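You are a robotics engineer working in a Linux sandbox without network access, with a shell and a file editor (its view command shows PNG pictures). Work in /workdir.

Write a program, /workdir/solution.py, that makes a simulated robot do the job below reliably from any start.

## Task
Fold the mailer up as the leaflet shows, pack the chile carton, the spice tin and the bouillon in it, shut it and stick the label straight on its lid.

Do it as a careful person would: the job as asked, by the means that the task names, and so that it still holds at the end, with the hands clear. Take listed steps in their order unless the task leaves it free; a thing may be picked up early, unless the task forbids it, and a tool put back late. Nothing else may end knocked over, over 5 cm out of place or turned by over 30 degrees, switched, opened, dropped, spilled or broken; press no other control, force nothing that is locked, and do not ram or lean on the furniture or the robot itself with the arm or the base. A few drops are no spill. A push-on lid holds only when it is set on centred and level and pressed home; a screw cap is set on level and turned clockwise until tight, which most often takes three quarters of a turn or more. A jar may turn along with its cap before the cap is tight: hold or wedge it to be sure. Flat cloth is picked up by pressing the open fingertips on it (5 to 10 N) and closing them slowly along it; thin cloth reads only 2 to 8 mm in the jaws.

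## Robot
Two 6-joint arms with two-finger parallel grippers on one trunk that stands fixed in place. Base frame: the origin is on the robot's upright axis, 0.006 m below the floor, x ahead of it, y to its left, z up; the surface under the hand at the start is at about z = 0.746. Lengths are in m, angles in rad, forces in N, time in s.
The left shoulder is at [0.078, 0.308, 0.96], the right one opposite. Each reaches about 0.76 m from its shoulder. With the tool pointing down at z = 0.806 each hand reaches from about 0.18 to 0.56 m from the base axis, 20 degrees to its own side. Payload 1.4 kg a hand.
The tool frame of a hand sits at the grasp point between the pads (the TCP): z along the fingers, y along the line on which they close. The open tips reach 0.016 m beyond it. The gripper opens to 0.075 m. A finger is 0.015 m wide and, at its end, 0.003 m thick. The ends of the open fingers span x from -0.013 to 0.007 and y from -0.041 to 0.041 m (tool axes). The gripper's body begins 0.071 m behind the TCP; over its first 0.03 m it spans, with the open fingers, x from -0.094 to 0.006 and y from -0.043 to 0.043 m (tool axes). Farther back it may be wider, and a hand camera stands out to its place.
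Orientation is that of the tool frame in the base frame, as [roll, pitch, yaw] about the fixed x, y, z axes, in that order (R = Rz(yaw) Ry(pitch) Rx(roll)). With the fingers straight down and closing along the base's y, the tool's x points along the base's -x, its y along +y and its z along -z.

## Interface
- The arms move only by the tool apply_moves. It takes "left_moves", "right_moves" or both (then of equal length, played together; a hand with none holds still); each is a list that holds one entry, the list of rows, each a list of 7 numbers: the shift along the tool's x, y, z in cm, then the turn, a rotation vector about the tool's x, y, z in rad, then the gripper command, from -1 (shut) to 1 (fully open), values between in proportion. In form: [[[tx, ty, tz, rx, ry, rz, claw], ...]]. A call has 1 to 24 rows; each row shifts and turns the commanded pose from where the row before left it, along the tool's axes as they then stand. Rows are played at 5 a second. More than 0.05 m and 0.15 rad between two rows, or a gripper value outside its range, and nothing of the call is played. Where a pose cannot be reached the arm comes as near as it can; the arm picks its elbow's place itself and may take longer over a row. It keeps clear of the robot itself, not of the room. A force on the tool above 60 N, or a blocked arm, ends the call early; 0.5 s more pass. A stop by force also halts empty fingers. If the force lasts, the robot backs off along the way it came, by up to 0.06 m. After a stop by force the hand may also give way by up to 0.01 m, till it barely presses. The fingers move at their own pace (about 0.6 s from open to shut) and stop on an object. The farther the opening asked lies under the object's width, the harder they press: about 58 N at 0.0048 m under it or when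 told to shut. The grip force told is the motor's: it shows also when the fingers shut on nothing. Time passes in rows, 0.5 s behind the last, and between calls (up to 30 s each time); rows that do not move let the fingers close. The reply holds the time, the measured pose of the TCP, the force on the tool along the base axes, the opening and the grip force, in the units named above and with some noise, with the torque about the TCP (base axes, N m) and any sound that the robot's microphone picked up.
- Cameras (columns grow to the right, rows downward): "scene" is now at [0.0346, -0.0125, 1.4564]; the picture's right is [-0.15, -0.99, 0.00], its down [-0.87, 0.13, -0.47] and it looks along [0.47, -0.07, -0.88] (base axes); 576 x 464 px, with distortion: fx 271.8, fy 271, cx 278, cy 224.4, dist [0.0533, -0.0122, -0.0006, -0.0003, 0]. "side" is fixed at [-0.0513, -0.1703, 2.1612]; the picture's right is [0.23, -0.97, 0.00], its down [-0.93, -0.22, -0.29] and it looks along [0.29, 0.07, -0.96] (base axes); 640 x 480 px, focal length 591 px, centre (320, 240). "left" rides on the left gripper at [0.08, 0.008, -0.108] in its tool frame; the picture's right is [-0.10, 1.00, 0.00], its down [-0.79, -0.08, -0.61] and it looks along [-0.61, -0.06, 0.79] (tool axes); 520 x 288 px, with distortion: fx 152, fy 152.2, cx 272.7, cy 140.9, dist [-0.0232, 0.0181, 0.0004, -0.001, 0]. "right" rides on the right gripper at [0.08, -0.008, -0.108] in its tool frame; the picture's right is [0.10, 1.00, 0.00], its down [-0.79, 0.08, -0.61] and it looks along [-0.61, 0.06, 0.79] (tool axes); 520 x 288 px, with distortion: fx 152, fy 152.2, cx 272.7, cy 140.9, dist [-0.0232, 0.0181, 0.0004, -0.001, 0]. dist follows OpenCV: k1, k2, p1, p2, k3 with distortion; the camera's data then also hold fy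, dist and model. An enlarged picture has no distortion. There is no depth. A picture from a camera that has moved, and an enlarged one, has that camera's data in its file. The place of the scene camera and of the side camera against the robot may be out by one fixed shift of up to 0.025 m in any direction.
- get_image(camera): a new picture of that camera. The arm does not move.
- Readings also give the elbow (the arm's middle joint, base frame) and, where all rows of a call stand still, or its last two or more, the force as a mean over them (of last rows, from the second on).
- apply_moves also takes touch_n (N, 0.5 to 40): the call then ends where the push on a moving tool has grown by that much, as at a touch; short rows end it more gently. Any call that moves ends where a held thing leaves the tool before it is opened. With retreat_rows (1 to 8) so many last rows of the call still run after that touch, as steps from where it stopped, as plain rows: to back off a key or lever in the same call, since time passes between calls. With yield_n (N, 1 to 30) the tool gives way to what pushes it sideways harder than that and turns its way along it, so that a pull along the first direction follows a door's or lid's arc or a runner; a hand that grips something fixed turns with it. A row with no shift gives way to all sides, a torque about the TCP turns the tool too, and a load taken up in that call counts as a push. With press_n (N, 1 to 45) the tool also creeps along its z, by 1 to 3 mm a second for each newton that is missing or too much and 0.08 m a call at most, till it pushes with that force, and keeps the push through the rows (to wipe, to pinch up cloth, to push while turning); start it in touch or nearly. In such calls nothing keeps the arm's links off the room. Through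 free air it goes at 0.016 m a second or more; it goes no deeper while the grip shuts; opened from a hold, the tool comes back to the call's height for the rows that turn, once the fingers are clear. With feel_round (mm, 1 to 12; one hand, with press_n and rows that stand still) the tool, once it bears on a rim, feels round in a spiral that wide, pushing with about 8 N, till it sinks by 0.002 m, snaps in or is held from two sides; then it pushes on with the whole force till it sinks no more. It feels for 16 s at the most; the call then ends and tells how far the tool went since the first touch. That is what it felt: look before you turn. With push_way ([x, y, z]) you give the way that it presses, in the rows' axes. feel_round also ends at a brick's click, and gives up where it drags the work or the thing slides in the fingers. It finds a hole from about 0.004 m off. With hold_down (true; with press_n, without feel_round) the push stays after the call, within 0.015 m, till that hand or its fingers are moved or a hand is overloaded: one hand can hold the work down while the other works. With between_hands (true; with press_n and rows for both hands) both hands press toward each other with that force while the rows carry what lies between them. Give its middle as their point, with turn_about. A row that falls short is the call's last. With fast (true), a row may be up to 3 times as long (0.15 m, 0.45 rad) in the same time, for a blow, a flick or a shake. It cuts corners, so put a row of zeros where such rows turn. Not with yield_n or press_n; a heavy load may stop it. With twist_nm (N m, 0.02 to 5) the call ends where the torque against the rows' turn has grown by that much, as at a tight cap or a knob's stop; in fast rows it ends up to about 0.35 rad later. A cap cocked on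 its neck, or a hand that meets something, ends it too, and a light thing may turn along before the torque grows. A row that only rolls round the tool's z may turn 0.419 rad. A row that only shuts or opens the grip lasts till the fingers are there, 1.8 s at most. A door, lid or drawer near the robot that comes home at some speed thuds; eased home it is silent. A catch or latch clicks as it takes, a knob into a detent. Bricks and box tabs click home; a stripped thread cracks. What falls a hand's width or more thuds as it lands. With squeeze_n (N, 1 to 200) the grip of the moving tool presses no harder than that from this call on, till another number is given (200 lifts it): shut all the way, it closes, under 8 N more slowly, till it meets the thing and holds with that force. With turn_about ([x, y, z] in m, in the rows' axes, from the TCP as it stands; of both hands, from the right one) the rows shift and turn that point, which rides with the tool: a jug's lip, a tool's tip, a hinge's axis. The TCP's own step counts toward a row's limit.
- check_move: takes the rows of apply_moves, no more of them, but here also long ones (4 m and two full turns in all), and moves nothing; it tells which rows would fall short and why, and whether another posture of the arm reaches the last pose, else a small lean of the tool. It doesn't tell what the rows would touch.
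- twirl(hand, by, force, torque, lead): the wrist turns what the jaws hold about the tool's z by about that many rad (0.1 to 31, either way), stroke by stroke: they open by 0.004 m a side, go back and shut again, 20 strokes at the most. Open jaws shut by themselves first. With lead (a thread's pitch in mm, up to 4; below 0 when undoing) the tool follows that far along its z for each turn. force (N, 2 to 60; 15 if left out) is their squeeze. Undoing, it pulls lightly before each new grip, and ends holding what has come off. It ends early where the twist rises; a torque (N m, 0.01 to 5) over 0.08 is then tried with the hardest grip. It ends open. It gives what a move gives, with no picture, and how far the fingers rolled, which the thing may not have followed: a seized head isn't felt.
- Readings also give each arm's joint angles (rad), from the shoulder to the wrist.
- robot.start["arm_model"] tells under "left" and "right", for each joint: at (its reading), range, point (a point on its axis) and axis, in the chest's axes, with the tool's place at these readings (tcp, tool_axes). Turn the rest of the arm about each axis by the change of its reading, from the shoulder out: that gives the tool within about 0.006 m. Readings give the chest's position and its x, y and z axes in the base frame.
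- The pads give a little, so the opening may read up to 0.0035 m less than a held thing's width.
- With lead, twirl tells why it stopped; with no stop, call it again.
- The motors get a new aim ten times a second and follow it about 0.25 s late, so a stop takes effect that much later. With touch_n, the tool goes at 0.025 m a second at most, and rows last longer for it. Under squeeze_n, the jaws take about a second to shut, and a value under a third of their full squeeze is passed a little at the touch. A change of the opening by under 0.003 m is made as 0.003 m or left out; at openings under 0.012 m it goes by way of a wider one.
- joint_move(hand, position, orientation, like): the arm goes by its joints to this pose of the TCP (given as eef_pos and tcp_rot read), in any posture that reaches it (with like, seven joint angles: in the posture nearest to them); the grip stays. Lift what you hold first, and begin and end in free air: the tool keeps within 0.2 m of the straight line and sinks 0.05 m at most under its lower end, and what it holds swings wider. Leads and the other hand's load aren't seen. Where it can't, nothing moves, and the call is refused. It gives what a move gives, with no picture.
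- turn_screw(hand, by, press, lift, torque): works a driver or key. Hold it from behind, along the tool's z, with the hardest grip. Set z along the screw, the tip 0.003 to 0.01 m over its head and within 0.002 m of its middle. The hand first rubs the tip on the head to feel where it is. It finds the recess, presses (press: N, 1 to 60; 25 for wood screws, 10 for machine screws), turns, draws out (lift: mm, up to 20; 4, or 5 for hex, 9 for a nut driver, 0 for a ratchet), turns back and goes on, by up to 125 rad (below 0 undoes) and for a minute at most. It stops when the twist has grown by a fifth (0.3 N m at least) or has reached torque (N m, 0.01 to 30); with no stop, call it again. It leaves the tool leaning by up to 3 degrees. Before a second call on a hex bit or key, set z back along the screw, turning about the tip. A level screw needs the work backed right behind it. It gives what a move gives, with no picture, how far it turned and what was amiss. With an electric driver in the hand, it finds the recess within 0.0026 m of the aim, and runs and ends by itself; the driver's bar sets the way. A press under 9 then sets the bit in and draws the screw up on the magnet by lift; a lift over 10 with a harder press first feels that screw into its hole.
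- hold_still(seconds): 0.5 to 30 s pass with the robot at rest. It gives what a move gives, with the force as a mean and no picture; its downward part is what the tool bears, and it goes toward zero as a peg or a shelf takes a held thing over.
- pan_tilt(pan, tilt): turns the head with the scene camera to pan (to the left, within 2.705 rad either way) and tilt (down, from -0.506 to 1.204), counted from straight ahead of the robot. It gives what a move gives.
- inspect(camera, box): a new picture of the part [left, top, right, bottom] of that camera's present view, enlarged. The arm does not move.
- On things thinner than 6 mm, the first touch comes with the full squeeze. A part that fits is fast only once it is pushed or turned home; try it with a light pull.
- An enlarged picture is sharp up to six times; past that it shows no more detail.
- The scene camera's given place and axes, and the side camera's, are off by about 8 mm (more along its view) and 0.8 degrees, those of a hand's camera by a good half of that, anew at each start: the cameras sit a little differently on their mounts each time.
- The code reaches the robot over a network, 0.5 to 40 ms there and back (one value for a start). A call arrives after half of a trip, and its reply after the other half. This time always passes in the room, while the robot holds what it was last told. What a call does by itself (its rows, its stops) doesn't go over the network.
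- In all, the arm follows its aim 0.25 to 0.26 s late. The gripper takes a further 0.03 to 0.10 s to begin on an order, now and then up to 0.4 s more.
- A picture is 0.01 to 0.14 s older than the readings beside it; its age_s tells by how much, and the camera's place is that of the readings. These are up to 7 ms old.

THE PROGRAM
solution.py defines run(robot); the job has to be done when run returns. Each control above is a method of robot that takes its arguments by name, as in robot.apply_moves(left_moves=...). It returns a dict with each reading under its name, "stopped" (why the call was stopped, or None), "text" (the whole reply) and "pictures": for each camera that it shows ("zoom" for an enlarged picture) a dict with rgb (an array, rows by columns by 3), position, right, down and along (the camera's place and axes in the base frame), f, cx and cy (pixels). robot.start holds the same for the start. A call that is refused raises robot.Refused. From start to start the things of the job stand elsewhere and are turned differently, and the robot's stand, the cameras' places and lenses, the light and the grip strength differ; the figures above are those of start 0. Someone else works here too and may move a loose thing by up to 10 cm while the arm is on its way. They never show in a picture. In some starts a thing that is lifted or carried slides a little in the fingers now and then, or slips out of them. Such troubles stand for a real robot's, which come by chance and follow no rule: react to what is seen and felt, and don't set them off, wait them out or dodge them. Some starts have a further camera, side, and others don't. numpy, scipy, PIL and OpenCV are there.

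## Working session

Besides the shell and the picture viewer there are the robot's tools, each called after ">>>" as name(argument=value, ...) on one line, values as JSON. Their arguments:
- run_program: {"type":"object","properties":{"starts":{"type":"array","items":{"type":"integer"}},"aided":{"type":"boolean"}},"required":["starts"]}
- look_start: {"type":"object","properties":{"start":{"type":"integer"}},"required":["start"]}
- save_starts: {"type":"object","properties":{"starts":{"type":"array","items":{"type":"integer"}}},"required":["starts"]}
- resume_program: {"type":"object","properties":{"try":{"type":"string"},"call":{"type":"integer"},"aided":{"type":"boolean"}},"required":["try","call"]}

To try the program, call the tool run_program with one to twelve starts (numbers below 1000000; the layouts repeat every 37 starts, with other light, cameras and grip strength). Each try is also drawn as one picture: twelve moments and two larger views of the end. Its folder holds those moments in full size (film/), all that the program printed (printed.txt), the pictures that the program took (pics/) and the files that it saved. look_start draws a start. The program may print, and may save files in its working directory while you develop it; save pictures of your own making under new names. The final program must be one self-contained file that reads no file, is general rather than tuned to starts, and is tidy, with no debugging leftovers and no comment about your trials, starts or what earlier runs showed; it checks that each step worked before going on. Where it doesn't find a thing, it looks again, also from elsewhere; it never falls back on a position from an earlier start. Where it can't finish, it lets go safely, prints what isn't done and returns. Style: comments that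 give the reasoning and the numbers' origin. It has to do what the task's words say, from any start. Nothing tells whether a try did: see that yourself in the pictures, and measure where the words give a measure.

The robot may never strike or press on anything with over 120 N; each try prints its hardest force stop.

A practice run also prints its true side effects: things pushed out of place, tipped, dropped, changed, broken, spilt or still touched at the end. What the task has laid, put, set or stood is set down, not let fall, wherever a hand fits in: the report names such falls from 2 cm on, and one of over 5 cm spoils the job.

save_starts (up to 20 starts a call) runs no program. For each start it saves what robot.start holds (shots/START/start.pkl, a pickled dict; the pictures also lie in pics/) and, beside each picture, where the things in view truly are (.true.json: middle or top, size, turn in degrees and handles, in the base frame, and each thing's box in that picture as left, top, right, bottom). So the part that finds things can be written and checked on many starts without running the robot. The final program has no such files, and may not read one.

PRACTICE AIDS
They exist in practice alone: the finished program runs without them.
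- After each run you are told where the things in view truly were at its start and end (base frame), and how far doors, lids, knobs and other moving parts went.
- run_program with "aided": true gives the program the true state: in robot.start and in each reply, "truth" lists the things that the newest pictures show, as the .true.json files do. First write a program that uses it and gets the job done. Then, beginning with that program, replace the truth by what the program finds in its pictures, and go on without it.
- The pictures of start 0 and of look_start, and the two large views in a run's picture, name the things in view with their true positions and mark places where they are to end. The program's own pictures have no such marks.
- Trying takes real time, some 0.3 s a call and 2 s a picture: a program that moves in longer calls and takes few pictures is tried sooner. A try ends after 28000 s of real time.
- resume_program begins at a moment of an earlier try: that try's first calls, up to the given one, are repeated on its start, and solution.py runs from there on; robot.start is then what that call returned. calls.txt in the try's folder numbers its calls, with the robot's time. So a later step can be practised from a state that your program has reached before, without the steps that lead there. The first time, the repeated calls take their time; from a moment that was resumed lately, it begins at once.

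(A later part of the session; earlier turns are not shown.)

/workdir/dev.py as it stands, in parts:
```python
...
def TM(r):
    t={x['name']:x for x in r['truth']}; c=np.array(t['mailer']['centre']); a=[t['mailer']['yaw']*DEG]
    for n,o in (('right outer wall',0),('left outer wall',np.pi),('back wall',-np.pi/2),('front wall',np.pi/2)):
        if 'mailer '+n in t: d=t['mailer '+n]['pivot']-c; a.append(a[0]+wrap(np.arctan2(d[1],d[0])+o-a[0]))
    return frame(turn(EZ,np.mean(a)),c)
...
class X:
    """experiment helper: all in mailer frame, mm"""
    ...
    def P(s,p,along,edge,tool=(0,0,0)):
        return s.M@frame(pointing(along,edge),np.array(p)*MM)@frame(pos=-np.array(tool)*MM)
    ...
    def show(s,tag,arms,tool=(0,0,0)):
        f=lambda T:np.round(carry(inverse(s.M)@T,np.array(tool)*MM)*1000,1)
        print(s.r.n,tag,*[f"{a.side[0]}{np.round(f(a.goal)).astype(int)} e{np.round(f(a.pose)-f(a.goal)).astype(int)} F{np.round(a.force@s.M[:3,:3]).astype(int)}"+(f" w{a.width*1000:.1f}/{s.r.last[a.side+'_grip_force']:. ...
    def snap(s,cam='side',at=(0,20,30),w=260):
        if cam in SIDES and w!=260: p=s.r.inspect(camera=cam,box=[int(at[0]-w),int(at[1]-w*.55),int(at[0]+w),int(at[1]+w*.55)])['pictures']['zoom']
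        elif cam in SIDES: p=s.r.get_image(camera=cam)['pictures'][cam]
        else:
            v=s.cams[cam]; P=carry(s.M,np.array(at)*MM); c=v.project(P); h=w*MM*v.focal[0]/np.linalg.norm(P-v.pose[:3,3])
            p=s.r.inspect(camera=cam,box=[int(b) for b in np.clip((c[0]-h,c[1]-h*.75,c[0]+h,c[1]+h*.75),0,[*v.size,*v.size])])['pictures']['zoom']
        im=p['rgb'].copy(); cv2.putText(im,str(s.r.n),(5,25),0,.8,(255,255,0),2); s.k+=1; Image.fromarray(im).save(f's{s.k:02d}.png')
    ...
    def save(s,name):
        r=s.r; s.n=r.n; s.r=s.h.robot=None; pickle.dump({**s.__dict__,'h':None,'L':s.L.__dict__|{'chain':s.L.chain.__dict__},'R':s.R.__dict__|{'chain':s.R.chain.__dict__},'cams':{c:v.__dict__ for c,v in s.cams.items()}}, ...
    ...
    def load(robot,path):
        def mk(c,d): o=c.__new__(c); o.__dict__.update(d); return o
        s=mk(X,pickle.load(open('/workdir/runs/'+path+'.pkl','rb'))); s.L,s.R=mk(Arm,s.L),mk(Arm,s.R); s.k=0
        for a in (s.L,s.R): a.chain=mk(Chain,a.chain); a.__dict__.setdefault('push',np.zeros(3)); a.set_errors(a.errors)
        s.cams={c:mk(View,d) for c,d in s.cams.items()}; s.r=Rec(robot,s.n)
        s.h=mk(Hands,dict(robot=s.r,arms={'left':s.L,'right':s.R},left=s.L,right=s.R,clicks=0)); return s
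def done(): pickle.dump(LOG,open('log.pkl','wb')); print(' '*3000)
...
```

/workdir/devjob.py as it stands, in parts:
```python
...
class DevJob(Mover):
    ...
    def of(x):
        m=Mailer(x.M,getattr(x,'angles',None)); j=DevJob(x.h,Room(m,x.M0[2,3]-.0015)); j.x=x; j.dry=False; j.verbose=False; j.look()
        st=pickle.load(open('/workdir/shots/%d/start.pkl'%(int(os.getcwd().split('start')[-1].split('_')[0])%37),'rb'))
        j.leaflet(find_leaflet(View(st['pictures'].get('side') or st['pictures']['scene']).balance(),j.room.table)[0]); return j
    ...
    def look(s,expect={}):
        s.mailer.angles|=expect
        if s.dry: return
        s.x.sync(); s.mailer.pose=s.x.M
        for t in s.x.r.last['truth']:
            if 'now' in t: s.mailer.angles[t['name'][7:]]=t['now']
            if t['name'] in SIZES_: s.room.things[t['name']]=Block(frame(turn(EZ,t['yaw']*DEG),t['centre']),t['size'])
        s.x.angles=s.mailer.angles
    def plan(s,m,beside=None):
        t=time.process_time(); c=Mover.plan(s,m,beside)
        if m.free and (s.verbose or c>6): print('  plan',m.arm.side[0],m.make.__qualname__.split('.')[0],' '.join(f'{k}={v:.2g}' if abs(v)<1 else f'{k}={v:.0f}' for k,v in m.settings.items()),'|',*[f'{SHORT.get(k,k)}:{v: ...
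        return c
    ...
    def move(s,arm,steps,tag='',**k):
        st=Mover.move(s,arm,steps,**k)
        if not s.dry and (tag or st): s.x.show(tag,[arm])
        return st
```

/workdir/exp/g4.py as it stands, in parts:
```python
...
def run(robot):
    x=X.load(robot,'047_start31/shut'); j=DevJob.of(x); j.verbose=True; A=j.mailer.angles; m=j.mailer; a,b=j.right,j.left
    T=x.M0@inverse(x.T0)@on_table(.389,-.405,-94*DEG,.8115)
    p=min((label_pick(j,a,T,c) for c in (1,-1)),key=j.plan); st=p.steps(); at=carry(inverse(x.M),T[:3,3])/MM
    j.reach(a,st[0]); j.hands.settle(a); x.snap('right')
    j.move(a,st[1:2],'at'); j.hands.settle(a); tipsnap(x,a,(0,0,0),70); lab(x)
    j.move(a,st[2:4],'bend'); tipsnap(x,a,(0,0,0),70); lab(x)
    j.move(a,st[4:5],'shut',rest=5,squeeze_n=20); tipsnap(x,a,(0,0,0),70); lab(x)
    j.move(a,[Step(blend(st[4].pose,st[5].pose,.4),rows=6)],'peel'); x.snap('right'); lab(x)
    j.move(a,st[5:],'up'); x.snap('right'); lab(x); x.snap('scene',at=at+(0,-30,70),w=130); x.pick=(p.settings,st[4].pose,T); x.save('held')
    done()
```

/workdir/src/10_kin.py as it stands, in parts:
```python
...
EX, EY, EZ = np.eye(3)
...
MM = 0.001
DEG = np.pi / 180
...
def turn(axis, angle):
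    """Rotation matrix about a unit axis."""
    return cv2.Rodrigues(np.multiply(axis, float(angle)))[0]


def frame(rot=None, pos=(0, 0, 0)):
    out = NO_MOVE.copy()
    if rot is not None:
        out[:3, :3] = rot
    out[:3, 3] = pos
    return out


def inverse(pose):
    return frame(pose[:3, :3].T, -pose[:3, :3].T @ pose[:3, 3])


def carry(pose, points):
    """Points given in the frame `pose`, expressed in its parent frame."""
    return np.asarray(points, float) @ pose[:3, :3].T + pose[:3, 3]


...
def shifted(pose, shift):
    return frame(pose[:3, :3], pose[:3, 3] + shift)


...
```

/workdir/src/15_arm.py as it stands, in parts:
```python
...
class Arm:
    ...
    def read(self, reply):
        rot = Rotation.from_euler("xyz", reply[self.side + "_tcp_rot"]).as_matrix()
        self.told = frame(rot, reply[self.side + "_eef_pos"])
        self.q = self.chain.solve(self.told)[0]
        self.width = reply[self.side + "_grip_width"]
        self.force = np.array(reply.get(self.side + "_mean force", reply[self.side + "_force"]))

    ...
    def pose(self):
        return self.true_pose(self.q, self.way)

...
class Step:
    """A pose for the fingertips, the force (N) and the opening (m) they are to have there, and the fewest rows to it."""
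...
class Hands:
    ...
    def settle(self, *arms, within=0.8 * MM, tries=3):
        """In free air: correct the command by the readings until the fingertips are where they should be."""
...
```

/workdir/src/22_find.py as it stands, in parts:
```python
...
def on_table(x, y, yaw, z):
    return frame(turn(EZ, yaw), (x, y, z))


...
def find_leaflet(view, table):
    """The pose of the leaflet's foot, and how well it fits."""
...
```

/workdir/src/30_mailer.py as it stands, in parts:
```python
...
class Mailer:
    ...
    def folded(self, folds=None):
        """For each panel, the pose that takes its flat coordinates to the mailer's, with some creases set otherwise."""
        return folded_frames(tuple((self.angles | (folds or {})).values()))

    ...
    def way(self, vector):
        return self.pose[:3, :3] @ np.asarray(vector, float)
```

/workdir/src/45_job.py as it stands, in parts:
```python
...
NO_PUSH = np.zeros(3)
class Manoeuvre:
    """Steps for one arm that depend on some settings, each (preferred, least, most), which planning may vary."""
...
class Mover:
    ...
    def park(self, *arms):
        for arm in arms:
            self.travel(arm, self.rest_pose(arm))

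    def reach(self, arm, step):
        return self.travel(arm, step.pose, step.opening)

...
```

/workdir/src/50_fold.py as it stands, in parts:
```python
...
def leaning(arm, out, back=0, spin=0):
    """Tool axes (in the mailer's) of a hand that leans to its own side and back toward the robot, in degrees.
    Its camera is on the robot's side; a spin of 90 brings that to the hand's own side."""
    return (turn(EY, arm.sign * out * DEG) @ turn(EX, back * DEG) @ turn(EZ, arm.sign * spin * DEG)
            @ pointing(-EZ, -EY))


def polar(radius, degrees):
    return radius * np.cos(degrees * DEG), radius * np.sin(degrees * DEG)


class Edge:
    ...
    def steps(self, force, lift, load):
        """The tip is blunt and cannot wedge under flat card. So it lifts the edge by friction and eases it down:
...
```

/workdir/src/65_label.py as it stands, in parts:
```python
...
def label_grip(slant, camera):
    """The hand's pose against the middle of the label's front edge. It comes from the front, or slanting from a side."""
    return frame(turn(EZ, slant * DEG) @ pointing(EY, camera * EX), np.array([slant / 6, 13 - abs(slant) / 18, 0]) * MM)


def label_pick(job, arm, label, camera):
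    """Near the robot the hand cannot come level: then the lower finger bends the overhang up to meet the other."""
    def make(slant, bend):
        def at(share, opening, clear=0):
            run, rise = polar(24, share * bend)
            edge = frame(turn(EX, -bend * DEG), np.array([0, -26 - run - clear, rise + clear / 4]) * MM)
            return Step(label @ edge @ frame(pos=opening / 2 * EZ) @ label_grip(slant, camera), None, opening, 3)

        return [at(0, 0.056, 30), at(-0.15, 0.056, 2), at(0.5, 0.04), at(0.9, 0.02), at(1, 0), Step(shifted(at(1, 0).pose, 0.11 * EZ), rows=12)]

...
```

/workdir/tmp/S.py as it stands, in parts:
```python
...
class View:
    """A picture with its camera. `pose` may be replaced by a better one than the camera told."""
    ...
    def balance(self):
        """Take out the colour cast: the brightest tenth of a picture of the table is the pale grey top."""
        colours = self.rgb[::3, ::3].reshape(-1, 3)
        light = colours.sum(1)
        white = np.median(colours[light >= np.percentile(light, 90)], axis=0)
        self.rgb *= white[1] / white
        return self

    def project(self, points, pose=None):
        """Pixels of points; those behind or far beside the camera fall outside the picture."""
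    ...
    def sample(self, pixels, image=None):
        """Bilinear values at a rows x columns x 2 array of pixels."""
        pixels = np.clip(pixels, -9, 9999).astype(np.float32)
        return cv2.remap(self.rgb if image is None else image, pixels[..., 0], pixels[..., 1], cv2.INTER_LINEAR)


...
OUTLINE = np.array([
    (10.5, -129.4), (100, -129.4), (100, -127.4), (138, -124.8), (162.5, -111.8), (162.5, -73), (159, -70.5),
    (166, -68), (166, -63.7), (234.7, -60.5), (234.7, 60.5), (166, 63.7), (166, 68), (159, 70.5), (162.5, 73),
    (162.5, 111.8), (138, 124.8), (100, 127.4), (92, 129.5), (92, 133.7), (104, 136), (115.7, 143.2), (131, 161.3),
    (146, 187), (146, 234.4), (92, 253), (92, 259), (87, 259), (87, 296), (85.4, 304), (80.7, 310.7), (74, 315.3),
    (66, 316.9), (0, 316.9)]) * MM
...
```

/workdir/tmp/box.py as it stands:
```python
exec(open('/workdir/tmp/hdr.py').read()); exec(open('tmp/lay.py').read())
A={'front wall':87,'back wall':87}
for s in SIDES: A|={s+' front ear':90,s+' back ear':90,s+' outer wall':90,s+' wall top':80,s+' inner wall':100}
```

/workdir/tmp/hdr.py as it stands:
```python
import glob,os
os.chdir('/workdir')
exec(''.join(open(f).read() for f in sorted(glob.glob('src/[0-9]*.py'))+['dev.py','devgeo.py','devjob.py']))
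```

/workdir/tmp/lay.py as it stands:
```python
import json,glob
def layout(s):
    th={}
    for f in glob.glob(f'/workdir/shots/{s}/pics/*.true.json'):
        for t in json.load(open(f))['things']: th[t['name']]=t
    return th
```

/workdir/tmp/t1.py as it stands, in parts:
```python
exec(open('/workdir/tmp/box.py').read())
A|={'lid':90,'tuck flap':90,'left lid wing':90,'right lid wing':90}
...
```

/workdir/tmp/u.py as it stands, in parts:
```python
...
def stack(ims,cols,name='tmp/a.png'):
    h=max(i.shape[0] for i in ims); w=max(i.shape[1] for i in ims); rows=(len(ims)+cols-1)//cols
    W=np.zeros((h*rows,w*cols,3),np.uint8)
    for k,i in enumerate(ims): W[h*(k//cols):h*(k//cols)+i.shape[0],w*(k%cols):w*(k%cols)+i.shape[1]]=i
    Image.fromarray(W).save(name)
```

>>> resume_program(try="047_start31", call=350, aided=true)

```text
start 31: the program ran to its end; ended at 988 s after 17 calls; force stops 0; side effects: kit label is still touched; picture: runs/050_start31/film.png
truly, at the start (base frame, m): mailer middle [0.431, -0.006, 0.738], turned -78.0 degrees; chile carton middle [0.421, 0.431, 0.745], turned -58.0 degrees; mailer inside top [0.435, -0.005, 0.739], turned -78.0 degrees; spice tin middle [0.374, 0.313, 0.745], turned -20.0 degrees; bouillon middle [0.228, -0.37, 0.744], turned -90.0 degrees; label middle [0.389, -0.405, 0.811], turned -94.0 degrees; mailer right front ear middle [0.362, -0.152, 0.738], turned to -0.0 degrees (shut 90.0, open 0.0); mailer right outer wall middle [0.458, -0.138, 0.738], turned to 0.0 degrees (shut 90.0, open 0.0); mailer right wall top middle [0.465, -0.172, 0.738], turned to 0.0 degrees (shut 90.0, open 0.0); mailer right inner wall middle [0.472, -0.206, 0.738], turned to 0.0 degrees (shut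 90.0, open 0.0); mailer front wall middle [0.335, -0.025, 0.738], turned to 0.0 degrees (shut 90.0, open 0.0); mailer left front ear middle [0.31, 0.102, 0.738], turned to -0.0 degrees (shut 90.0, open 0.0); mailer left wall top middle [0.397, 0.161, 0.738], turned to 0.0 degrees (shut 90.0, open 0.0); mailer left inner wall middle [0.39, 0.194, 0.738], turned to 0.0 degrees (shut 90.0, open 0.0); mailer left outer wall middle [0.404, 0.126, 0.738], turned to 0.0 degrees (shut 90.0, open 0.0); mailer right back ear middle [0.552, -0.114, 0.738], turned to 0.0 degrees (shut 90.0, open 0.0)
truly, at the end (base frame, m): mailer middle [0.386, 0.027, 0.738], turned -87.0 degrees; bouillon middle [0.228, -0.37, 0.744], turned -90.0 degrees; label middle [0.378, -0.404, 0.899], turned -94.0 degrees; label feeder middle [0.422, -0.408, 0.774], turned -94.0 degrees; mailer left wall top middle [0.381, 0.127, 0.801], turned to 89.4 degrees (shut 90.0, open 0.0); mailer left outer wall middle [0.381, 0.131, 0.77], turned to 89.6 degrees (shut 90.0, open 0.0); mailer left lid wing middle [0.379, 0.111, 0.786], turned to 110.6 degrees (shut 90.0, open 0.0); mailer left inner wall middle [0.382, 0.123, 0.77], turned to 89.9 degrees (shut 90.0, open 0.0); instruction leaflet middle [0.668, -0.422, 0.869], turned -98.0 degrees; mailer right wall top middle [0.391, -0.073, 0.802], turned to 79.5 degrees (shut 90.0, open 0.0); mailer lid middle [0.387, 0.027, 0.808], turned to 82.7 degrees (shut 90.0, open 0.0); mailer tuck flap middle [0.323, 0.024, 0.787], turned to 95.9 degrees (shut 90.0, open 0.0); mailer right outer wall middle [0.391, -0.076, 0.77], turned to 89.7 degrees (shut 90.0, open 0.0); mailer right lid wing middle [0.388, -0.065, 0.785], turned to 88.9 degrees (shut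 90.0, open 0.0); mailer front wall middle [0.32, 0.024, 0.769], turned to 89.3 degrees (shut 90.0, open 0.0); mailer right inner wall middle [0.391, -0.069, 0.771], turned to 99.8 degrees (shut 90.0, open 0.0)
truly, parts that move: mailer right front ear turns from 90 (shut) to 0 (open) degrees: -0 at the start, -0 to 89.6 on the way, 89.6 at the end; mailer right outer wall turns from 90 (shut) to 0 (open) degrees: 0 at the start, 0 to 89.7 on the way, 89.7 at the end; mailer right wall top turns from 90 (shut) to 0 (open) degrees: 0 at the start, 0 to 79.5 on the way, 79.5 at the end; mailer right inner wall turns from 90 (shut) to 0 (open) degrees: 0 at the start, 0 to 99.8 on the way, 99.8 at the end; mailer front wall turns from 90 (shut) to 0 (open) degrees: 0 at the start, 0 to 89.3 on the way, 89.3 at the end; mailer left front ear turns from 90 (shut) to 0 (open) degrees: -0 at the start, -0 to 89.6 on the way, 89.6 at the end; mailer left wall top turns from 90 (shut) to 0 (open) degrees: 0 at the start, 0 to 89.4 on the way, 89.4 at the end; mailer left inner wall turns from 90 (shut) to 0 (open) degrees: 0 at the start, 0 to 89.9 on the way, 89.9 at the end
```

```bash
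cd /workdir && W=200 TW=400 ./last 3 | head -50
```

```text
runs/050_start31
 plan r label_pick slant=0 bend=46 | (0s)
 plan r label_pick slant=4 bend=40 | (0s)
353 at r[429 -41 82] e[ 1 -2 -4] F[ 0 -2 1] M[386, 27, 738]/-87/0 lid83 Lfe90 Lo90 Lt89 Li90 Lw111 Rfe90 Ro90 Rt80 Ri100 Rw89
 [443. -37. 70.] -94.0 0 [0.811, 0.812] [0.07, 0.1, 0.0]
359 bend r[428 -46 87] e[0 2 3] F[ 0 2 -1] F89 tuck96
 [444. -34. 80.] -94.0 0 [0.812, 0.831] [0.07, 0.1, 0.0]
361 shut r[428 -52 81] e[-2 -2 -2] F[-5 -9 11] w6.1/18 
 [443. -35. 77.] -94.0 0 [0.811, 0.824] [0.07, 0.1, 0.0]
363 peel r[428 -52 125] e[-2 1 1] F[ 1 0 -2] 
 [443. -38. 101.] -93.0 37 [0.811, 0.872] [0.07, 0.1, 0.0]
365 up r[428 -52 191] e[-2 -1 1] F[ 0 0 -2] 
 [441. -47. 158.] -94.0 53 [0.86, 0.938] [0.07, 0.1, 0.0]
CHECKPOINT held 367
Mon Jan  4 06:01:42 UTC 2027
```

View /workdir/tmp/a.png

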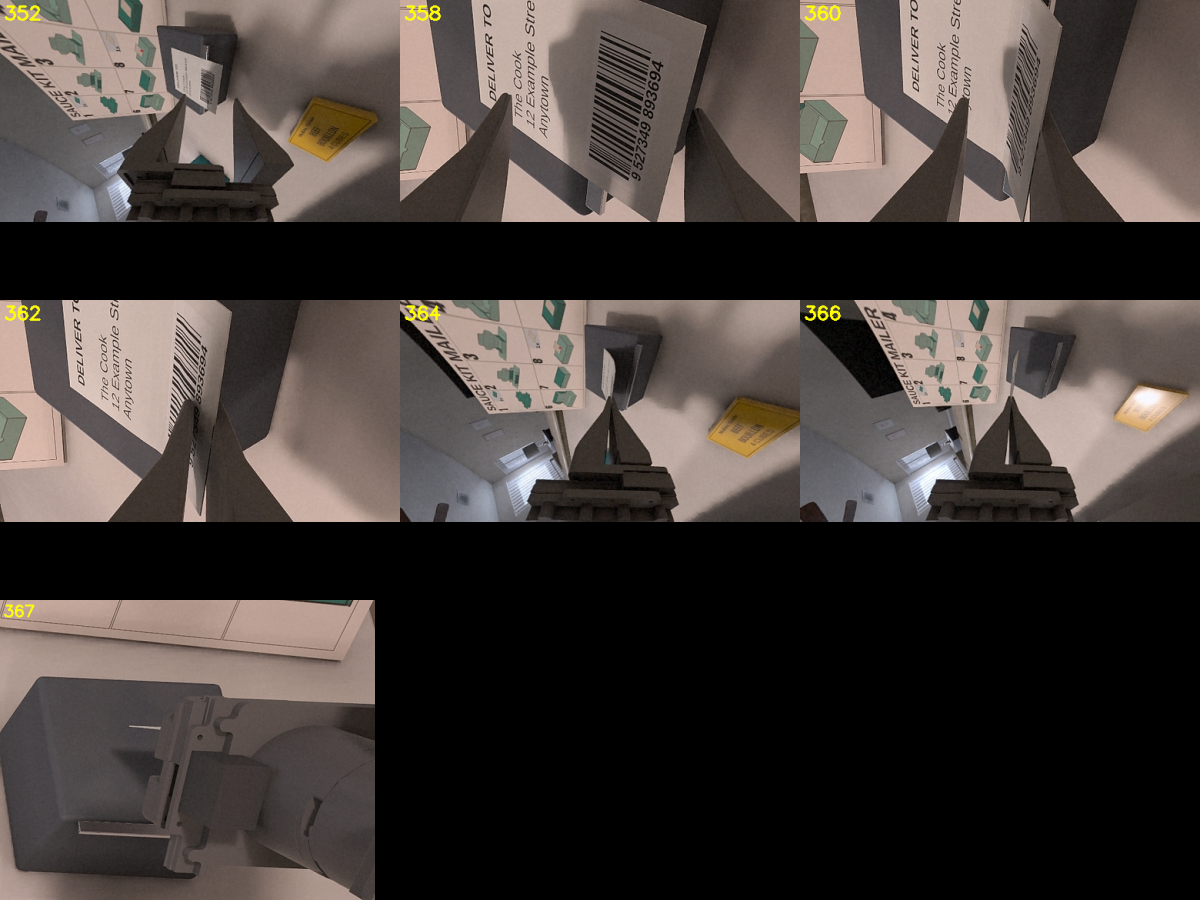

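```bash
cd /workdir && cat >> src/65_label.py <<'EOF'
LABEL_PLACE = (10, 2)       # its middle on the lid (mm), from the leaflet's view from above
LID_TOP = 65


def label_lay(job, arm, grip):
    """Set the hanging label's far edge on the lid, and swing the rest down about that."""
    def make(low):
        def at(pitch, chord, up=0):
            run, rise = polar(86, chord)
            tip = np.array([LABEL_PLACE[0], LABEL_PLACE[1] + 50 - run, LID_TOP + rise + up]) * MM
            return job.lid @ frame(turn(EX, -pitch * DEG), tip) @ frame(pos=-0.013 * EY) @ grip

        last = at(low, 7)
        opened = last @ inverse(grip) @ frame(pos=0.008 * EZ) @ grip
        return [Step(at(62, 70, 25)), Step(at(62, 70), rows=4), Step(at((62 + low) / 2, 50), rows=3), Step(at(low, 28), rows=3),
                Step(last, rows=4), Step(opened, opening=0.018, rows=3), Step(shifted(opened, job.mailer.way((0, -0.045, 0.01))), rows=5)]

    return Manoeuvre(arm, make, {"lid": 10}, low=(32, 28, 62))


def lid_dab(job, arm, places, force):
    """Press on the shut lid at some places (mm along the mailer's y) with both fingertips."""
    def make(back):
        def at(y, z):
            return job.lid @ frame(leaning(arm, 0, back), np.array([LABEL_PLACE[0], y, LID_TOP + z]) * MM)

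        return [Step(at(places[0], 40), opening=0.036)] + [step for y in places for step in (
            Step(at(y, 9), NO_PUSH, rows=2), Step(at(y, 0), rows=2), Step(at(y, 0), -force * EZ, rows=3),
            Step(at(y, 0), rows=3), Step(at(y, 9), NO_PUSH, rows=3))]

    return Manoeuvre(arm, make, {"lid": 30}, back=(3, 0, 20))


def label_pin(job, arm):
    def make(x, out, back, spin):
        above, on = (job.lid @ frame(leaning(arm, out, back, spin), np.array([LABEL_PLACE[0] + arm.sign * x, LABEL_PLACE[1] + 36, LID_TOP + z]) * MM)
                     for z in (25, 1))
        return [Step(above, opening=0), Step(on, rows=4), Step(on, -9 * EZ, rows=3)]

    return Manoeuvre(arm, make, {"lid": 30}, x=(10, 0, 25), out=(40, 10, 65), back=(0, -20, 20), spin=(40, -60, 130))


EOF
cat > exp/g5.py <<'EOF'
def lab(x):
    for t in x.r.last['truth']:
        if t['name']=='label': print('   ',np.round(carry(inverse(TM(x.r.last)),t['centre'])*1000),t['yaw'],t['tilt'],t['foot_top_z'],set(t)-{'name','centre','size','yaw','tilt','foot_top_z'})
def run(robot):
    x=X.load(robot,'050_start31/held'); j=DevJob.of(x); j.verbose=True; A=j.mailer.angles; m=j.mailer; a,b=j.right,j.left
    j.lid=m.pose@m.folded()['lid']@inverse(m.folded({'back wall':90,'lid':90})['lid'])
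    p=label_lay(j,a,label_grip(x.pick[0]['slant'],-1)); j.plan(p); st=p.steps()
    j.reach(a,st[0]); j.hands.settle(a); lab(x); x.snap('scene',at=(0,0,90),w=130)
    for s in st[1:5]: j.move(a,[s],'lay'); lab(x)
    x.snap('right')
    q=label_pin(j,b); j.plan(q,beside=st[4:]); ps=q.steps(); j.reach(b,ps[0]); j.move(b,ps[1:],'pin'); lab(x)
    j.move(a,st[5:6],'open'); lab(x); x.snap('right'); j.move(a,st[6:],'away'); lab(x); x.snap('right'); j.park(a)
    j.move(b,[Step(b.goal,NO_PUSH,rows=3),ps[0]]); x.snap('scene',at=(0,0,60),w=130); x.save('laid')
    d=lid_dab(j,b,np.linspace(45,-41,7),10); j.plan(d); ds=d.steps(); j.reach(b,ds[0])
    for k in range(1,len(ds),5): j.move(b,ds[k:k+4],'dab',rest=0); j.move(b,ds[k+4:k+5],rest=0)
    lab(x); j.park(b); x.snap('scene',at=(0,0,60),w=130); x.show('end',[]); lab(x); x.save('stuck')
    done()
EOF
./mk exp/g5.py
```

```text
(no output)
```

>>> resume_program(try="050_start31", call=367, aided=true)

```text
start 31: the program ran to its end; ended at 1059 s after 38 calls; force stops 0; side effects: kit label is still touched; picture: runs/051_start31/film.png
truly, at the start (base frame, m): mailer middle [0.431, -0.006, 0.738], turned -78.0 degrees; chile carton middle [0.421, 0.431, 0.745], turned -58.0 degrees; mailer inside top [0.435, -0.005, 0.739], turned -78.0 degrees; spice tin middle [0.374, 0.313, 0.745], turned -20.0 degrees; bouillon middle [0.228, -0.37, 0.744], turned -90.0 degrees; label middle [0.389, -0.405, 0.811], turned -94.0 degrees; mailer right front ear middle [0.362, -0.152, 0.738], turned to -0.0 degrees (shut 90.0, open 0.0); mailer right outer wall middle [0.458, -0.138, 0.738], turned to 0.0 degrees (shut 90.0, open 0.0); mailer right wall top middle [0.465, -0.172, 0.738], turned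 to 0.0 degrees (shut 90.0, open 0.0); mailer right inner wall middle [0.472, -0.206, 0.738], turned to 0.0 degrees (shut 90.0, open 0.0); mailer front wall middle [0.335, -0.025, 0.738], turned to 0.0 degrees (shut 90.0, open 0.0); mailer left front ear middle [0.31, 0.102, 0.738], turned to -0.0 degrees (shut 90.0, open 0.0); mailer left wall top middle [0.397, 0.161, 0.738], turned to 0.0 degrees (shut 90.0, open 0.0); mailer left inner wall middle [0.39, 0.194, 0.738], turned to 0.0 degrees (shut 90.0, open 0.0); mailer left outer wall middle [0.404, 0.126, 0.738], turned to 0.0 degrees (shut 90.0, open 0.0); mailer right back ear middle [0.552, -0.114, 0.738], turned to 0.0 degrees (shut 90.0, open 0.0)
truly, at the end (base frame, m): mailer middle [0.386, 0.027, 0.738], turned -87.0 degrees; bouillon middle [0.228, -0.37, 0.744], turned -90.0 degrees; label middle [0.271, 0.346, 0.925], turned 139.0 degrees; label feeder middle [0.422, -0.408, 0.774], turned -94.0 degrees; mailer left wall top middle [0.381, 0.127, 0.801], turned to 89.4 degrees (shut 90.0, open 0.0); mailer left front ear middle [0.345, 0.125, 0.768], turned to 89.6 degrees (shut 90.0, open 0.0); mailer left outer wall middle [0.381, 0.131, 0.77], turned to 89.6 degrees (shut 90.0, open 0.0); mailer left inner wall middle [0.382, 0.123, 0.77], turned to 89.9 degrees (shut 90.0, open 0.0); mailer left lid wing middle [0.382, 0.114, 0.776], turned to 102.4 degrees (shut 90.0, open 0.0); mailer right wall top middle [0.391, -0.073, 0.802], turned to 79.5 degrees (shut 90.0, open 0.0); mailer right front ear middle [0.354, -0.075, 0.768], turned to 89.6 degrees (shut 90.0, open 0.0); mailer right outer wall middle [0.391, -0.076, 0.77], turned to 89.7 degrees (shut 90.0, open 0.0); mailer right inner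 wall middle [0.391, -0.069, 0.771], turned to 99.7 degrees (shut 90.0, open 0.0); mailer right lid wing middle [0.391, -0.065, 0.775], turned to 89.1 degrees (shut 90.0, open 0.0); mailer lid middle [0.387, 0.027, 0.799], turned to 91.0 degrees (shut 90.0, open 0.0); mailer front wall middle [0.32, 0.024, 0.769], turned to 89.3 degrees (shut 90.0, open 0.0)
truly, parts that move: mailer right front ear turns from 90 (shut) to 0 (open) degrees: -0 at the start, -0 to 89.6 on the way, 89.6 at the end; mailer right outer wall turns from 90 (shut) to 0 (open) degrees: 0 at the start, 0 to 89.7 on the way, 89.7 at the end; mailer right wall top turns from 90 (shut) to 0 (open) degrees: 0 at the start, 0 to 79.5 on the way, 79.5 at the end; mailer right inner wall turns from 90 (shut) to 0 (open) degrees: 0 at the start, 0 to 99.8 on the way, 99.7 at the end; mailer front wall turns from 90 (shut) to 0 (open) degrees: 0 at the start, 0 to 89.3 on the way, 89.3 at the end; mailer left front ear turns from 90 (shut) to 0 (open) degrees: -0 at the start, -0 to 89.6 on the way, 89.6 at the end; mailer left wall top turns from 90 (shut) to 0 (open) degrees: 0 at the start, 0 to 89.4 on the way, 89.4 at the end; mailer left inner wall turns from 90 (shut) to 0 (open) degrees: 0 at the start, 0 to 89.9 on the way, 89.9 at the end
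```

```bash
cd /workdir && W=200 TW=400 ./last 3 | head -50
```

```text
runs/051_start31
 plan r label_lay low=62 | reach:69 (1s)
 travel r 59 
 [ 9. 35. 134.] 107.0 108 [0.822, 0.923] set()
374 lay r[ 10 30 150] e[ 3 -10 -6] F[0 0 1] M[386, 27, 738]/-87/0 F89 B91 lid83 tuck96 Lt89 Li90 Lw111 Rfe90 Ro90 Rt80 Ri100 Rw89
 [ 8. 39. 112.] 107.0 118 [0.803, 0.896] set()
375 lay r[ 10 3 138] e[ 3 -13 -9] F[-2 2 0] 
 [ 4. 16. 105.] 110.0 133 [0.805, 0.882] set()
376 lay r[ 10 -20 115] e[ 4 -16 -8] F[-2 2 0] Lfe90
 [ 2. -5. 95.] 112.0 157 [0.807, 0.859] set()
377 lay r[ 10 -33 86] e[ 6 -5 8] F[ 3 -2 13] 
 [-1. -7. 87.] 116.0 174 [0.805, 0.845] set()
 plan l label_pin x=10 out=40 back=0 spin=40 | (0s)
380 pin l[ 0 37 69] e[-1 -4 -1] F[-1 1 11] lid84 Lo90 Lw112
 [-1. -7. 86.] 116.0 175 [0.804, 0.843] set()
381 open r[ 10 -25 89] e[ 5 -16 -8] F[ 3 -2 1] 
 [ 1. -13. 81.] 116.0 174 [0.804, 0.833] set()
383 away r[ 10 -70 99] e[ 5 -18 -8] F[-2 2 -1] 
 [ 2. -17. 72.] 116.0 175 [0.804, 0.815] set()
CHECKPOINT laid 388
 plan l lid_dab back=7 | (0s)
390 dab l[10 44 67] e[-2 0 -2] F[-1 0 11] tuck95 Lw102
392 dab l[10 30 69] e[-4 -3 -6] F[ 0 0 11] lid91 tuck89
394 dab l[10 16 70] e[-2 -2 -8] F[ 1 2 13] 
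396 dab l[10 1 72] e[ -2 0 -10] F[ 0 2 11] 
398 dab l[ 10 -13 73] e[ -5 -2 -12] F[0 1 8] 
400 dab l[ 10 -27 75] e[ -6 -2 -13] F[0 1 7] 
402 dab l[ 10 -42 76] e[ -6 -3 -15] F[0 0 6] 
 [ 14. -82. 70.] 143.0 165 [0.794, 0.821] set()
405 end 
 [-324. -99. 187.] 139.0 167 [0.913, 0.936] set()
CHECKPOINT stuck 405
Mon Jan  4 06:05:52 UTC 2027
```

View /workdir/tmp/a.png

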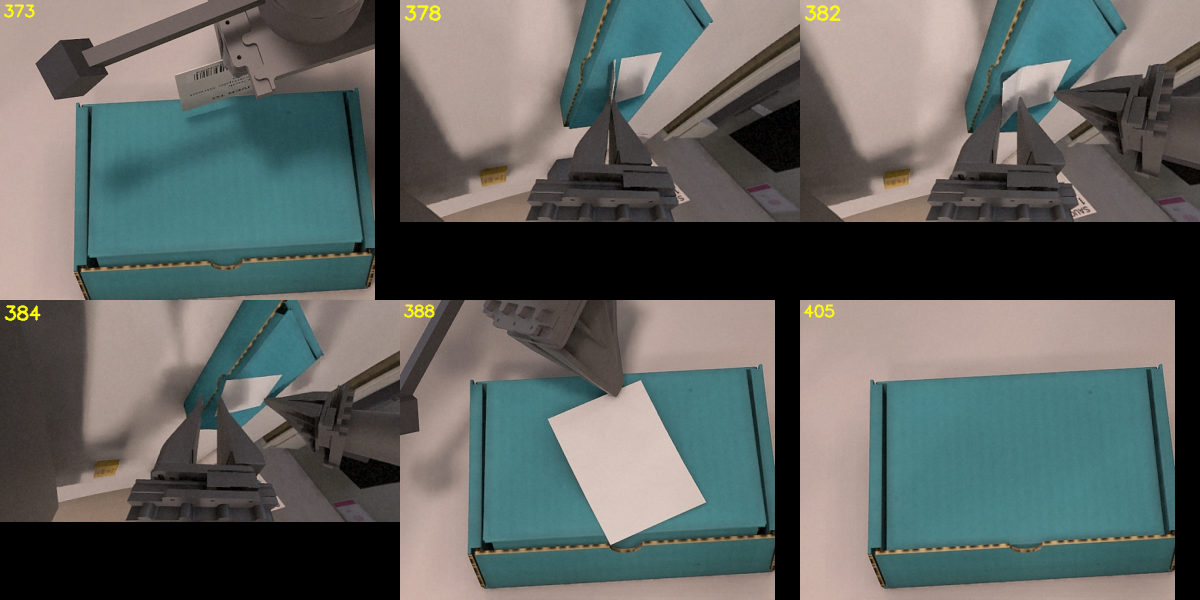

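```bash
cd /workdir && python3 - <<'EOF'
s=open('src/65_label.py').read()
s=s.replace("""            run, rise = polar(24, share * bend)
            edge = frame(turn(EX, -bend * DEG), np.array([0, -26 - run - clear, rise + clear / 4]) * MM)""","""            run, rise = polar(36, share * bend)
            edge = frame(turn(EX, -bend * DEG), np.array([0, -14 - run - clear, rise + clear / 4]) * MM)""")
s=s.replace("at(-0.15, 0.056, 2), at(0.5, 0.04), at(0.9, 0.02)","at(-0.1, 0.056, 2), at(0.5, 0.045), at(0.9, 0.025)")
open('src/65_label.py','w').write(s)
s=open('exp/g5.py').read()
s=s.replace("'050_start31/held'","'047_start31/shut'").replace("""    j.lid=m.pose@""","""    j.lid=m.pose@m.folded()['lid']@inverse(m.folded({'back wall':90,'lid':90})['lid'])
    d=lid_dab(j,b,(30,0,-30),14); j.plan(d); ds=d.steps(); j.reach(b,ds[0]); j.move(b,ds[1:],'dabs'); j.park(b); j.look()
    T=x.M0@inverse(x.T0)@on_table(.389,-.405,-94*DEG,.8115)
    k=label_pick(j,a,T,1); j.plan(k); st=k.steps(); j.reach(a,st[0]); j.hands.settle(a); j.move(a,st[1:2],'at'); j.move(a,st[2:4],'bend')
    j.move(a,st[4:5],'shut',rest=5,squeeze_n=20); j.move(a,st[5:],'up'); lab(x); x.pick=k.settings; x.save('held')
    j.lid=m.pose@""").replace("x.pick[0]['slant'],-1","x.pick['slant'],1")
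open('exp/g6.py','w').write(s)
EOF
./mk exp/g6.py
```

```text
(no output)
```

>>> resume_program(try="047_start31", call=350, aided=true)

```text
start 31: the program ran to its end; ended at 1060 s after 48 calls; force stops 0; side effects: none; picture: runs/052_start31/film.png
truly, at the start (base frame, m): mailer middle [0.431, -0.006, 0.738], turned -78.0 degrees; chile carton middle [0.421, 0.431, 0.745], turned -58.0 degrees; mailer inside top [0.435, -0.005, 0.739], turned -78.0 degrees; spice tin middle [0.374, 0.313, 0.745], turned -20.0 degrees; bouillon middle [0.228, -0.37, 0.744], turned -90.0 degrees; label middle [0.389, -0.405, 0.811], turned -94.0 degrees; mailer right front ear middle [0.362, -0.152, 0.738], turned to -0.0 degrees (shut 90.0, open 0.0); mailer right outer wall middle [0.458, -0.138, 0.738], turned to 0.0 degrees (shut 90.0, open 0.0); mailer right wall top middle [0.465, -0.172, 0.738], turned to 0.0 degrees (shut 90.0, open 0.0); mailer right inner wall middle [0.472, -0.206, 0.738], turned to 0.0 degrees (shut 90.0, open 0.0); mailer front wall middle [0.335, -0.025, 0.738], turned to 0.0 degrees (shut 90.0, open 0.0); mailer left front ear middle [0.31, 0.102, 0.738], turned to -0.0 degrees (shut 90.0, open 0.0); mailer left wall top middle [0.397, 0.161, 0.738], turned to 0.0 degrees (shut 90.0, open 0.0); mailer left inner wall middle [0.39, 0.194, 0.738], turned to 0.0 degrees (shut 90.0, open 0.0); mailer left outer wall middle [0.404, 0.126, 0.738], turned to 0.0 degrees (shut 90.0, open 0.0); mailer right back ear middle [0.552, -0.114, 0.738], turned to 0.0 degrees (shut 90.0, open 0.0)
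truly, at the end (base frame, m): mailer middle [0.385, 0.027, 0.738], turned -88.0 degrees; bouillon middle [0.228, -0.37, 0.744], turned -90.0 degrees; label middle [0.386, 0.013, 0.8], turned -88.0 degrees; label feeder middle [0.422, -0.408, 0.774], turned -94.0 degrees; mailer left wall top middle [0.381, 0.127, 0.801], turned to 89.4 degrees (shut 90.0, open 0.0); mailer left front ear middle [0.344, 0.126, 0.769], turned to 89.6 degrees (shut 90.0, open 0.0); mailer left outer wall middle [0.381, 0.131, 0.77], turned to 89.6 degrees (shut 90.0, open 0.0); mailer left inner wall middle [0.381, 0.123, 0.77], turned to 89.9 degrees (shut 90.0, open 0.0); mailer left lid wing middle [0.381, 0.114, 0.776], turned to 102.4 degrees (shut 90.0, open 0.0); mailer right wall top middle [0.389, -0.073, 0.802], turned to 79.5 degrees (shut 90.0, open 0.0); mailer right front ear middle [0.352, -0.074, 0.769], turned to 89.6 degrees (shut 90.0, open 0.0); mailer right outer wall middle [0.389, -0.076, 0.77], turned to 89.7 degrees (shut 90.0, open 0.0); mailer right inner wall middle [0.389, -0.069, 0.771], turned to 99.8 degrees (shut 90.0, open 0.0); mailer lid middle [0.385, 0.027, 0.799], turned to 90.8 degrees (shut 90.0, open 0.0); mailer right lid wing middle [0.388, -0.065, 0.775], turned to 89.1 degrees (shut 90.0, open 0.0); mailer front wall middle [0.318, 0.024, 0.769], turned to 89.2 degrees (shut 90.0, open 0.0)
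truly, parts that move: mailer right front ear turns from 90 (shut) to 0 (open) degrees: -0 at the start, -0 to 89.6 on the way, 89.6 at the end; mailer right outer wall turns from 90 (shut) to 0 (open) degrees: 0 at the start, 0 to 89.7 on the way, 89.7 at the end; mailer right wall top turns from 90 (shut) to 0 (open) degrees: 0 at the start, 0 to 79.5 on the way, 79.5 at the end; mailer right inner wall turns from 90 (shut) to 0 (open) degrees: 0 at the start, 0 to 99.8 on the way, 99.8 at the end; mailer front wall turns from 90 (shut) to 0 (open) degrees: 0 at the start, 0 to 89.3 on the way, 89.2 at the end; mailer left front ear turns from 90 (shut) to 0 (open) degrees: -0 at the start, -0 to 89.6 on the way, 89.6 at the end; mailer left wall top turns from 90 (shut) to 0 (open) degrees: 0 at the start, 0 to 89.4 on the way, 89.4 at the end; mailer left inner wall turns from 90 (shut) to 0 (open) degrees: 0 at the start, 0 to 89.9 on the way, 89.9 at the end
```

```bash
cd /workdir && W=200 TW=400 ./last 3 | head -50
```

```text
runs/052_start31
 plan l lid_dab back=3 | (0s)
353 dabs l[ 10 -30 84] e[ 0 -6 -4] F[ 0 0 -2] M[386, 27, 738]/-87/0 F89 B91 lid83 tuck95 Lfe90 Lt89 Lw113 Rfe90 Ro90 Rt80 Ri100 Rw89
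 plan r label_pick slant=0 bend=46 | (0s)
359 at r[429 -41 82] e[-1 -4 -7] F[ 0 -2 1] Lo90 Li90
360 bend r[429 -42 97] e[0 0 0] F[ 0 0 -2] 
361 shut r[428 -48 90] e[-1 0 -2] F[-1 -2 4] 
362 up r[428 -48 200] e[-1 -1 1] F[ 1 0 -2] 
 [431. -27. 170.] -94.0 54 [0.869, 0.948] set()
CHECKPOINT held 362
 plan r label_lay low=39 | (0s)
 [ 12. 39. 133.] -87.0 72 [0.823, 0.919] set()
368 lay r[ 10 29 150] e[ 1 -3 -2] F[-1 1 1] 
 [ 13. 38. 113.] -87.0 71 [0.803, 0.898] set()
369 lay r[ 10 2 137] e[ 0 -1 -4] F[-3 2 0] 
 [ 12. 23. 105.] -87.0 52 [0.804, 0.882] set()
370 lay r[ 10 -21 114] e[ 1 -2 -5] F[-2 1 0] 
 [13. 9. 92.] -87.0 30 [0.804, 0.856] set()
371 lay r[ 10 -33 85] e[1 2 2] F[0 1 2] M[385, 27, 738]/-88/0 
 [14. 5. 81.] -88.0 6 [0.804, 0.834] set()
 plan l label_pin x=10 out=40 back=0 spin=40 | (0s)
374 pin l[ 0 37 69] e[-3 -1 0] F[-2 1 11] 
 [14. 5. 81.] -88.0 6 [0.804, 0.834] set()
375 open r[ 10 -28 90] e[ 1 -2 -4] F[ 0 -1 -2] 
 [14. 2. 78.] -88.0 5 [0.804, 0.828] set()
377 away r[ 10 -72 100] e[ 0 0 -4] F[-2 1 -1] 
 [14. 0. 72.] -88.0 5 [0.804, 0.816] set()
CHECKPOINT laid 381
 plan l lid_dab back=3 | (0s)
383 dab l[10 44 67] e[-1 -4 -2] F[ 1 3 13] lid87 tuck93 Lw107
385 dab l[10 30 68] e[-2 -3 -3] F[ 0 2 13] Lw102
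387 dab l[10 15 70] e[-2 0 -6] F[ 1 2 12] lid91 tuck89
389 dab l[10 1 71] e[-2 -3 -8] F[ 0 2 10] 
391 dab l[ 10 -13 72] e[ -1 -4 -10] F[-1 0 8] 
393 dab l[ 10 -27 74] e[ -2 -3 -11] F[0 1 7] 
395 dab l[ 10 -42 75] e[ -2 -5 -13] F[0 0 7] 
 [14. 0. 62.] -88.0 2 [0.798, 0.802] set()
398 end 
 [14. 0. 62.] -88.0 2 [0.798, 0.802] set()
CHECKPOINT stuck 398
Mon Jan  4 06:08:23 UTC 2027
```

View /workdir/tmp/a.png

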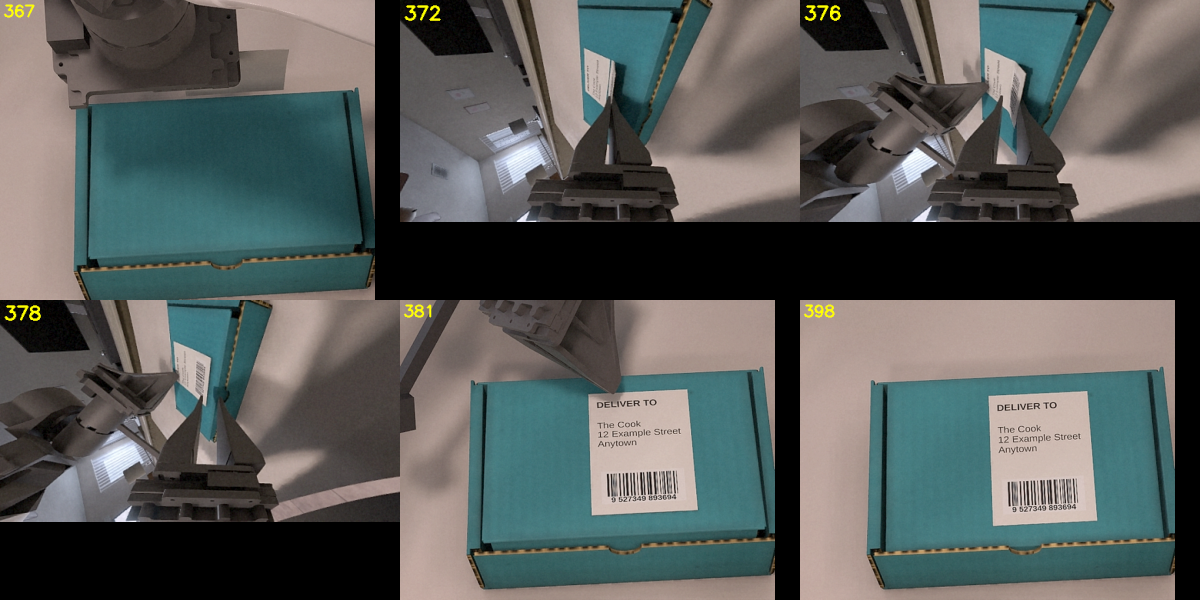

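```bash
cd /workdir && cat > tmp/top.py <<'EOF'
exec(open('/workdir/tmp/box.py').read())
tiles=[]; LF={}
for n in range(37):
    st=pickle.load(open(f'shots/{n}/start.pkl','rb')); z=layout(n)['mailer']['centre'][2]
    if 'side' not in st['pictures']: print('no side',n); 
    v=View(st['pictures'].get('side') or st['pictures']['scene']).balance(); T,s=find_leaflet(v,z); LF[n]=T
    yy,xx=np.meshgrid(np.arange(.9,-.9,-.009),np.arange(1.15,-.05,-.009))
    im=np.clip(v.sample(v.project(np.stack([xx,yy,0*xx+z],-1))),0,255).astype(np.uint8)
    px=lambda P:np.int32(np.stack([(.9-P[:,1])/.009,(1.15-P[:,0])/.009],1))
    O=np.pad(np.vstack([OUTLINE,OUTLINE[::-1]*(-1,1)]),((0,0),(0,1)))
    cv2.polylines(im,[px(carry(on_table(.42,.03,-90*DEG,z),O))],True,(255,0,0)); cv2.polylines(im,[px(carry(T,[(-.21,0,0),(.21,0,0)]))],False,(0,0,255),2)
    cv2.putText(im,str(n),(2,14),0,.5,(255,255,0),2); tiles.append(im)
pickle.dump(LF,open('tmp/leaflets.pkl','wb'))
tiles+=[0*tiles[0]]*5
Image.fromarray(np.vstack([np.hstack(tiles[i:i+7]) for i in range(0,42,7)])).save('tmp/a.png')
EOF
python3 tmp/top.py | tr '\n' ' '
```

```text
(no output)
```

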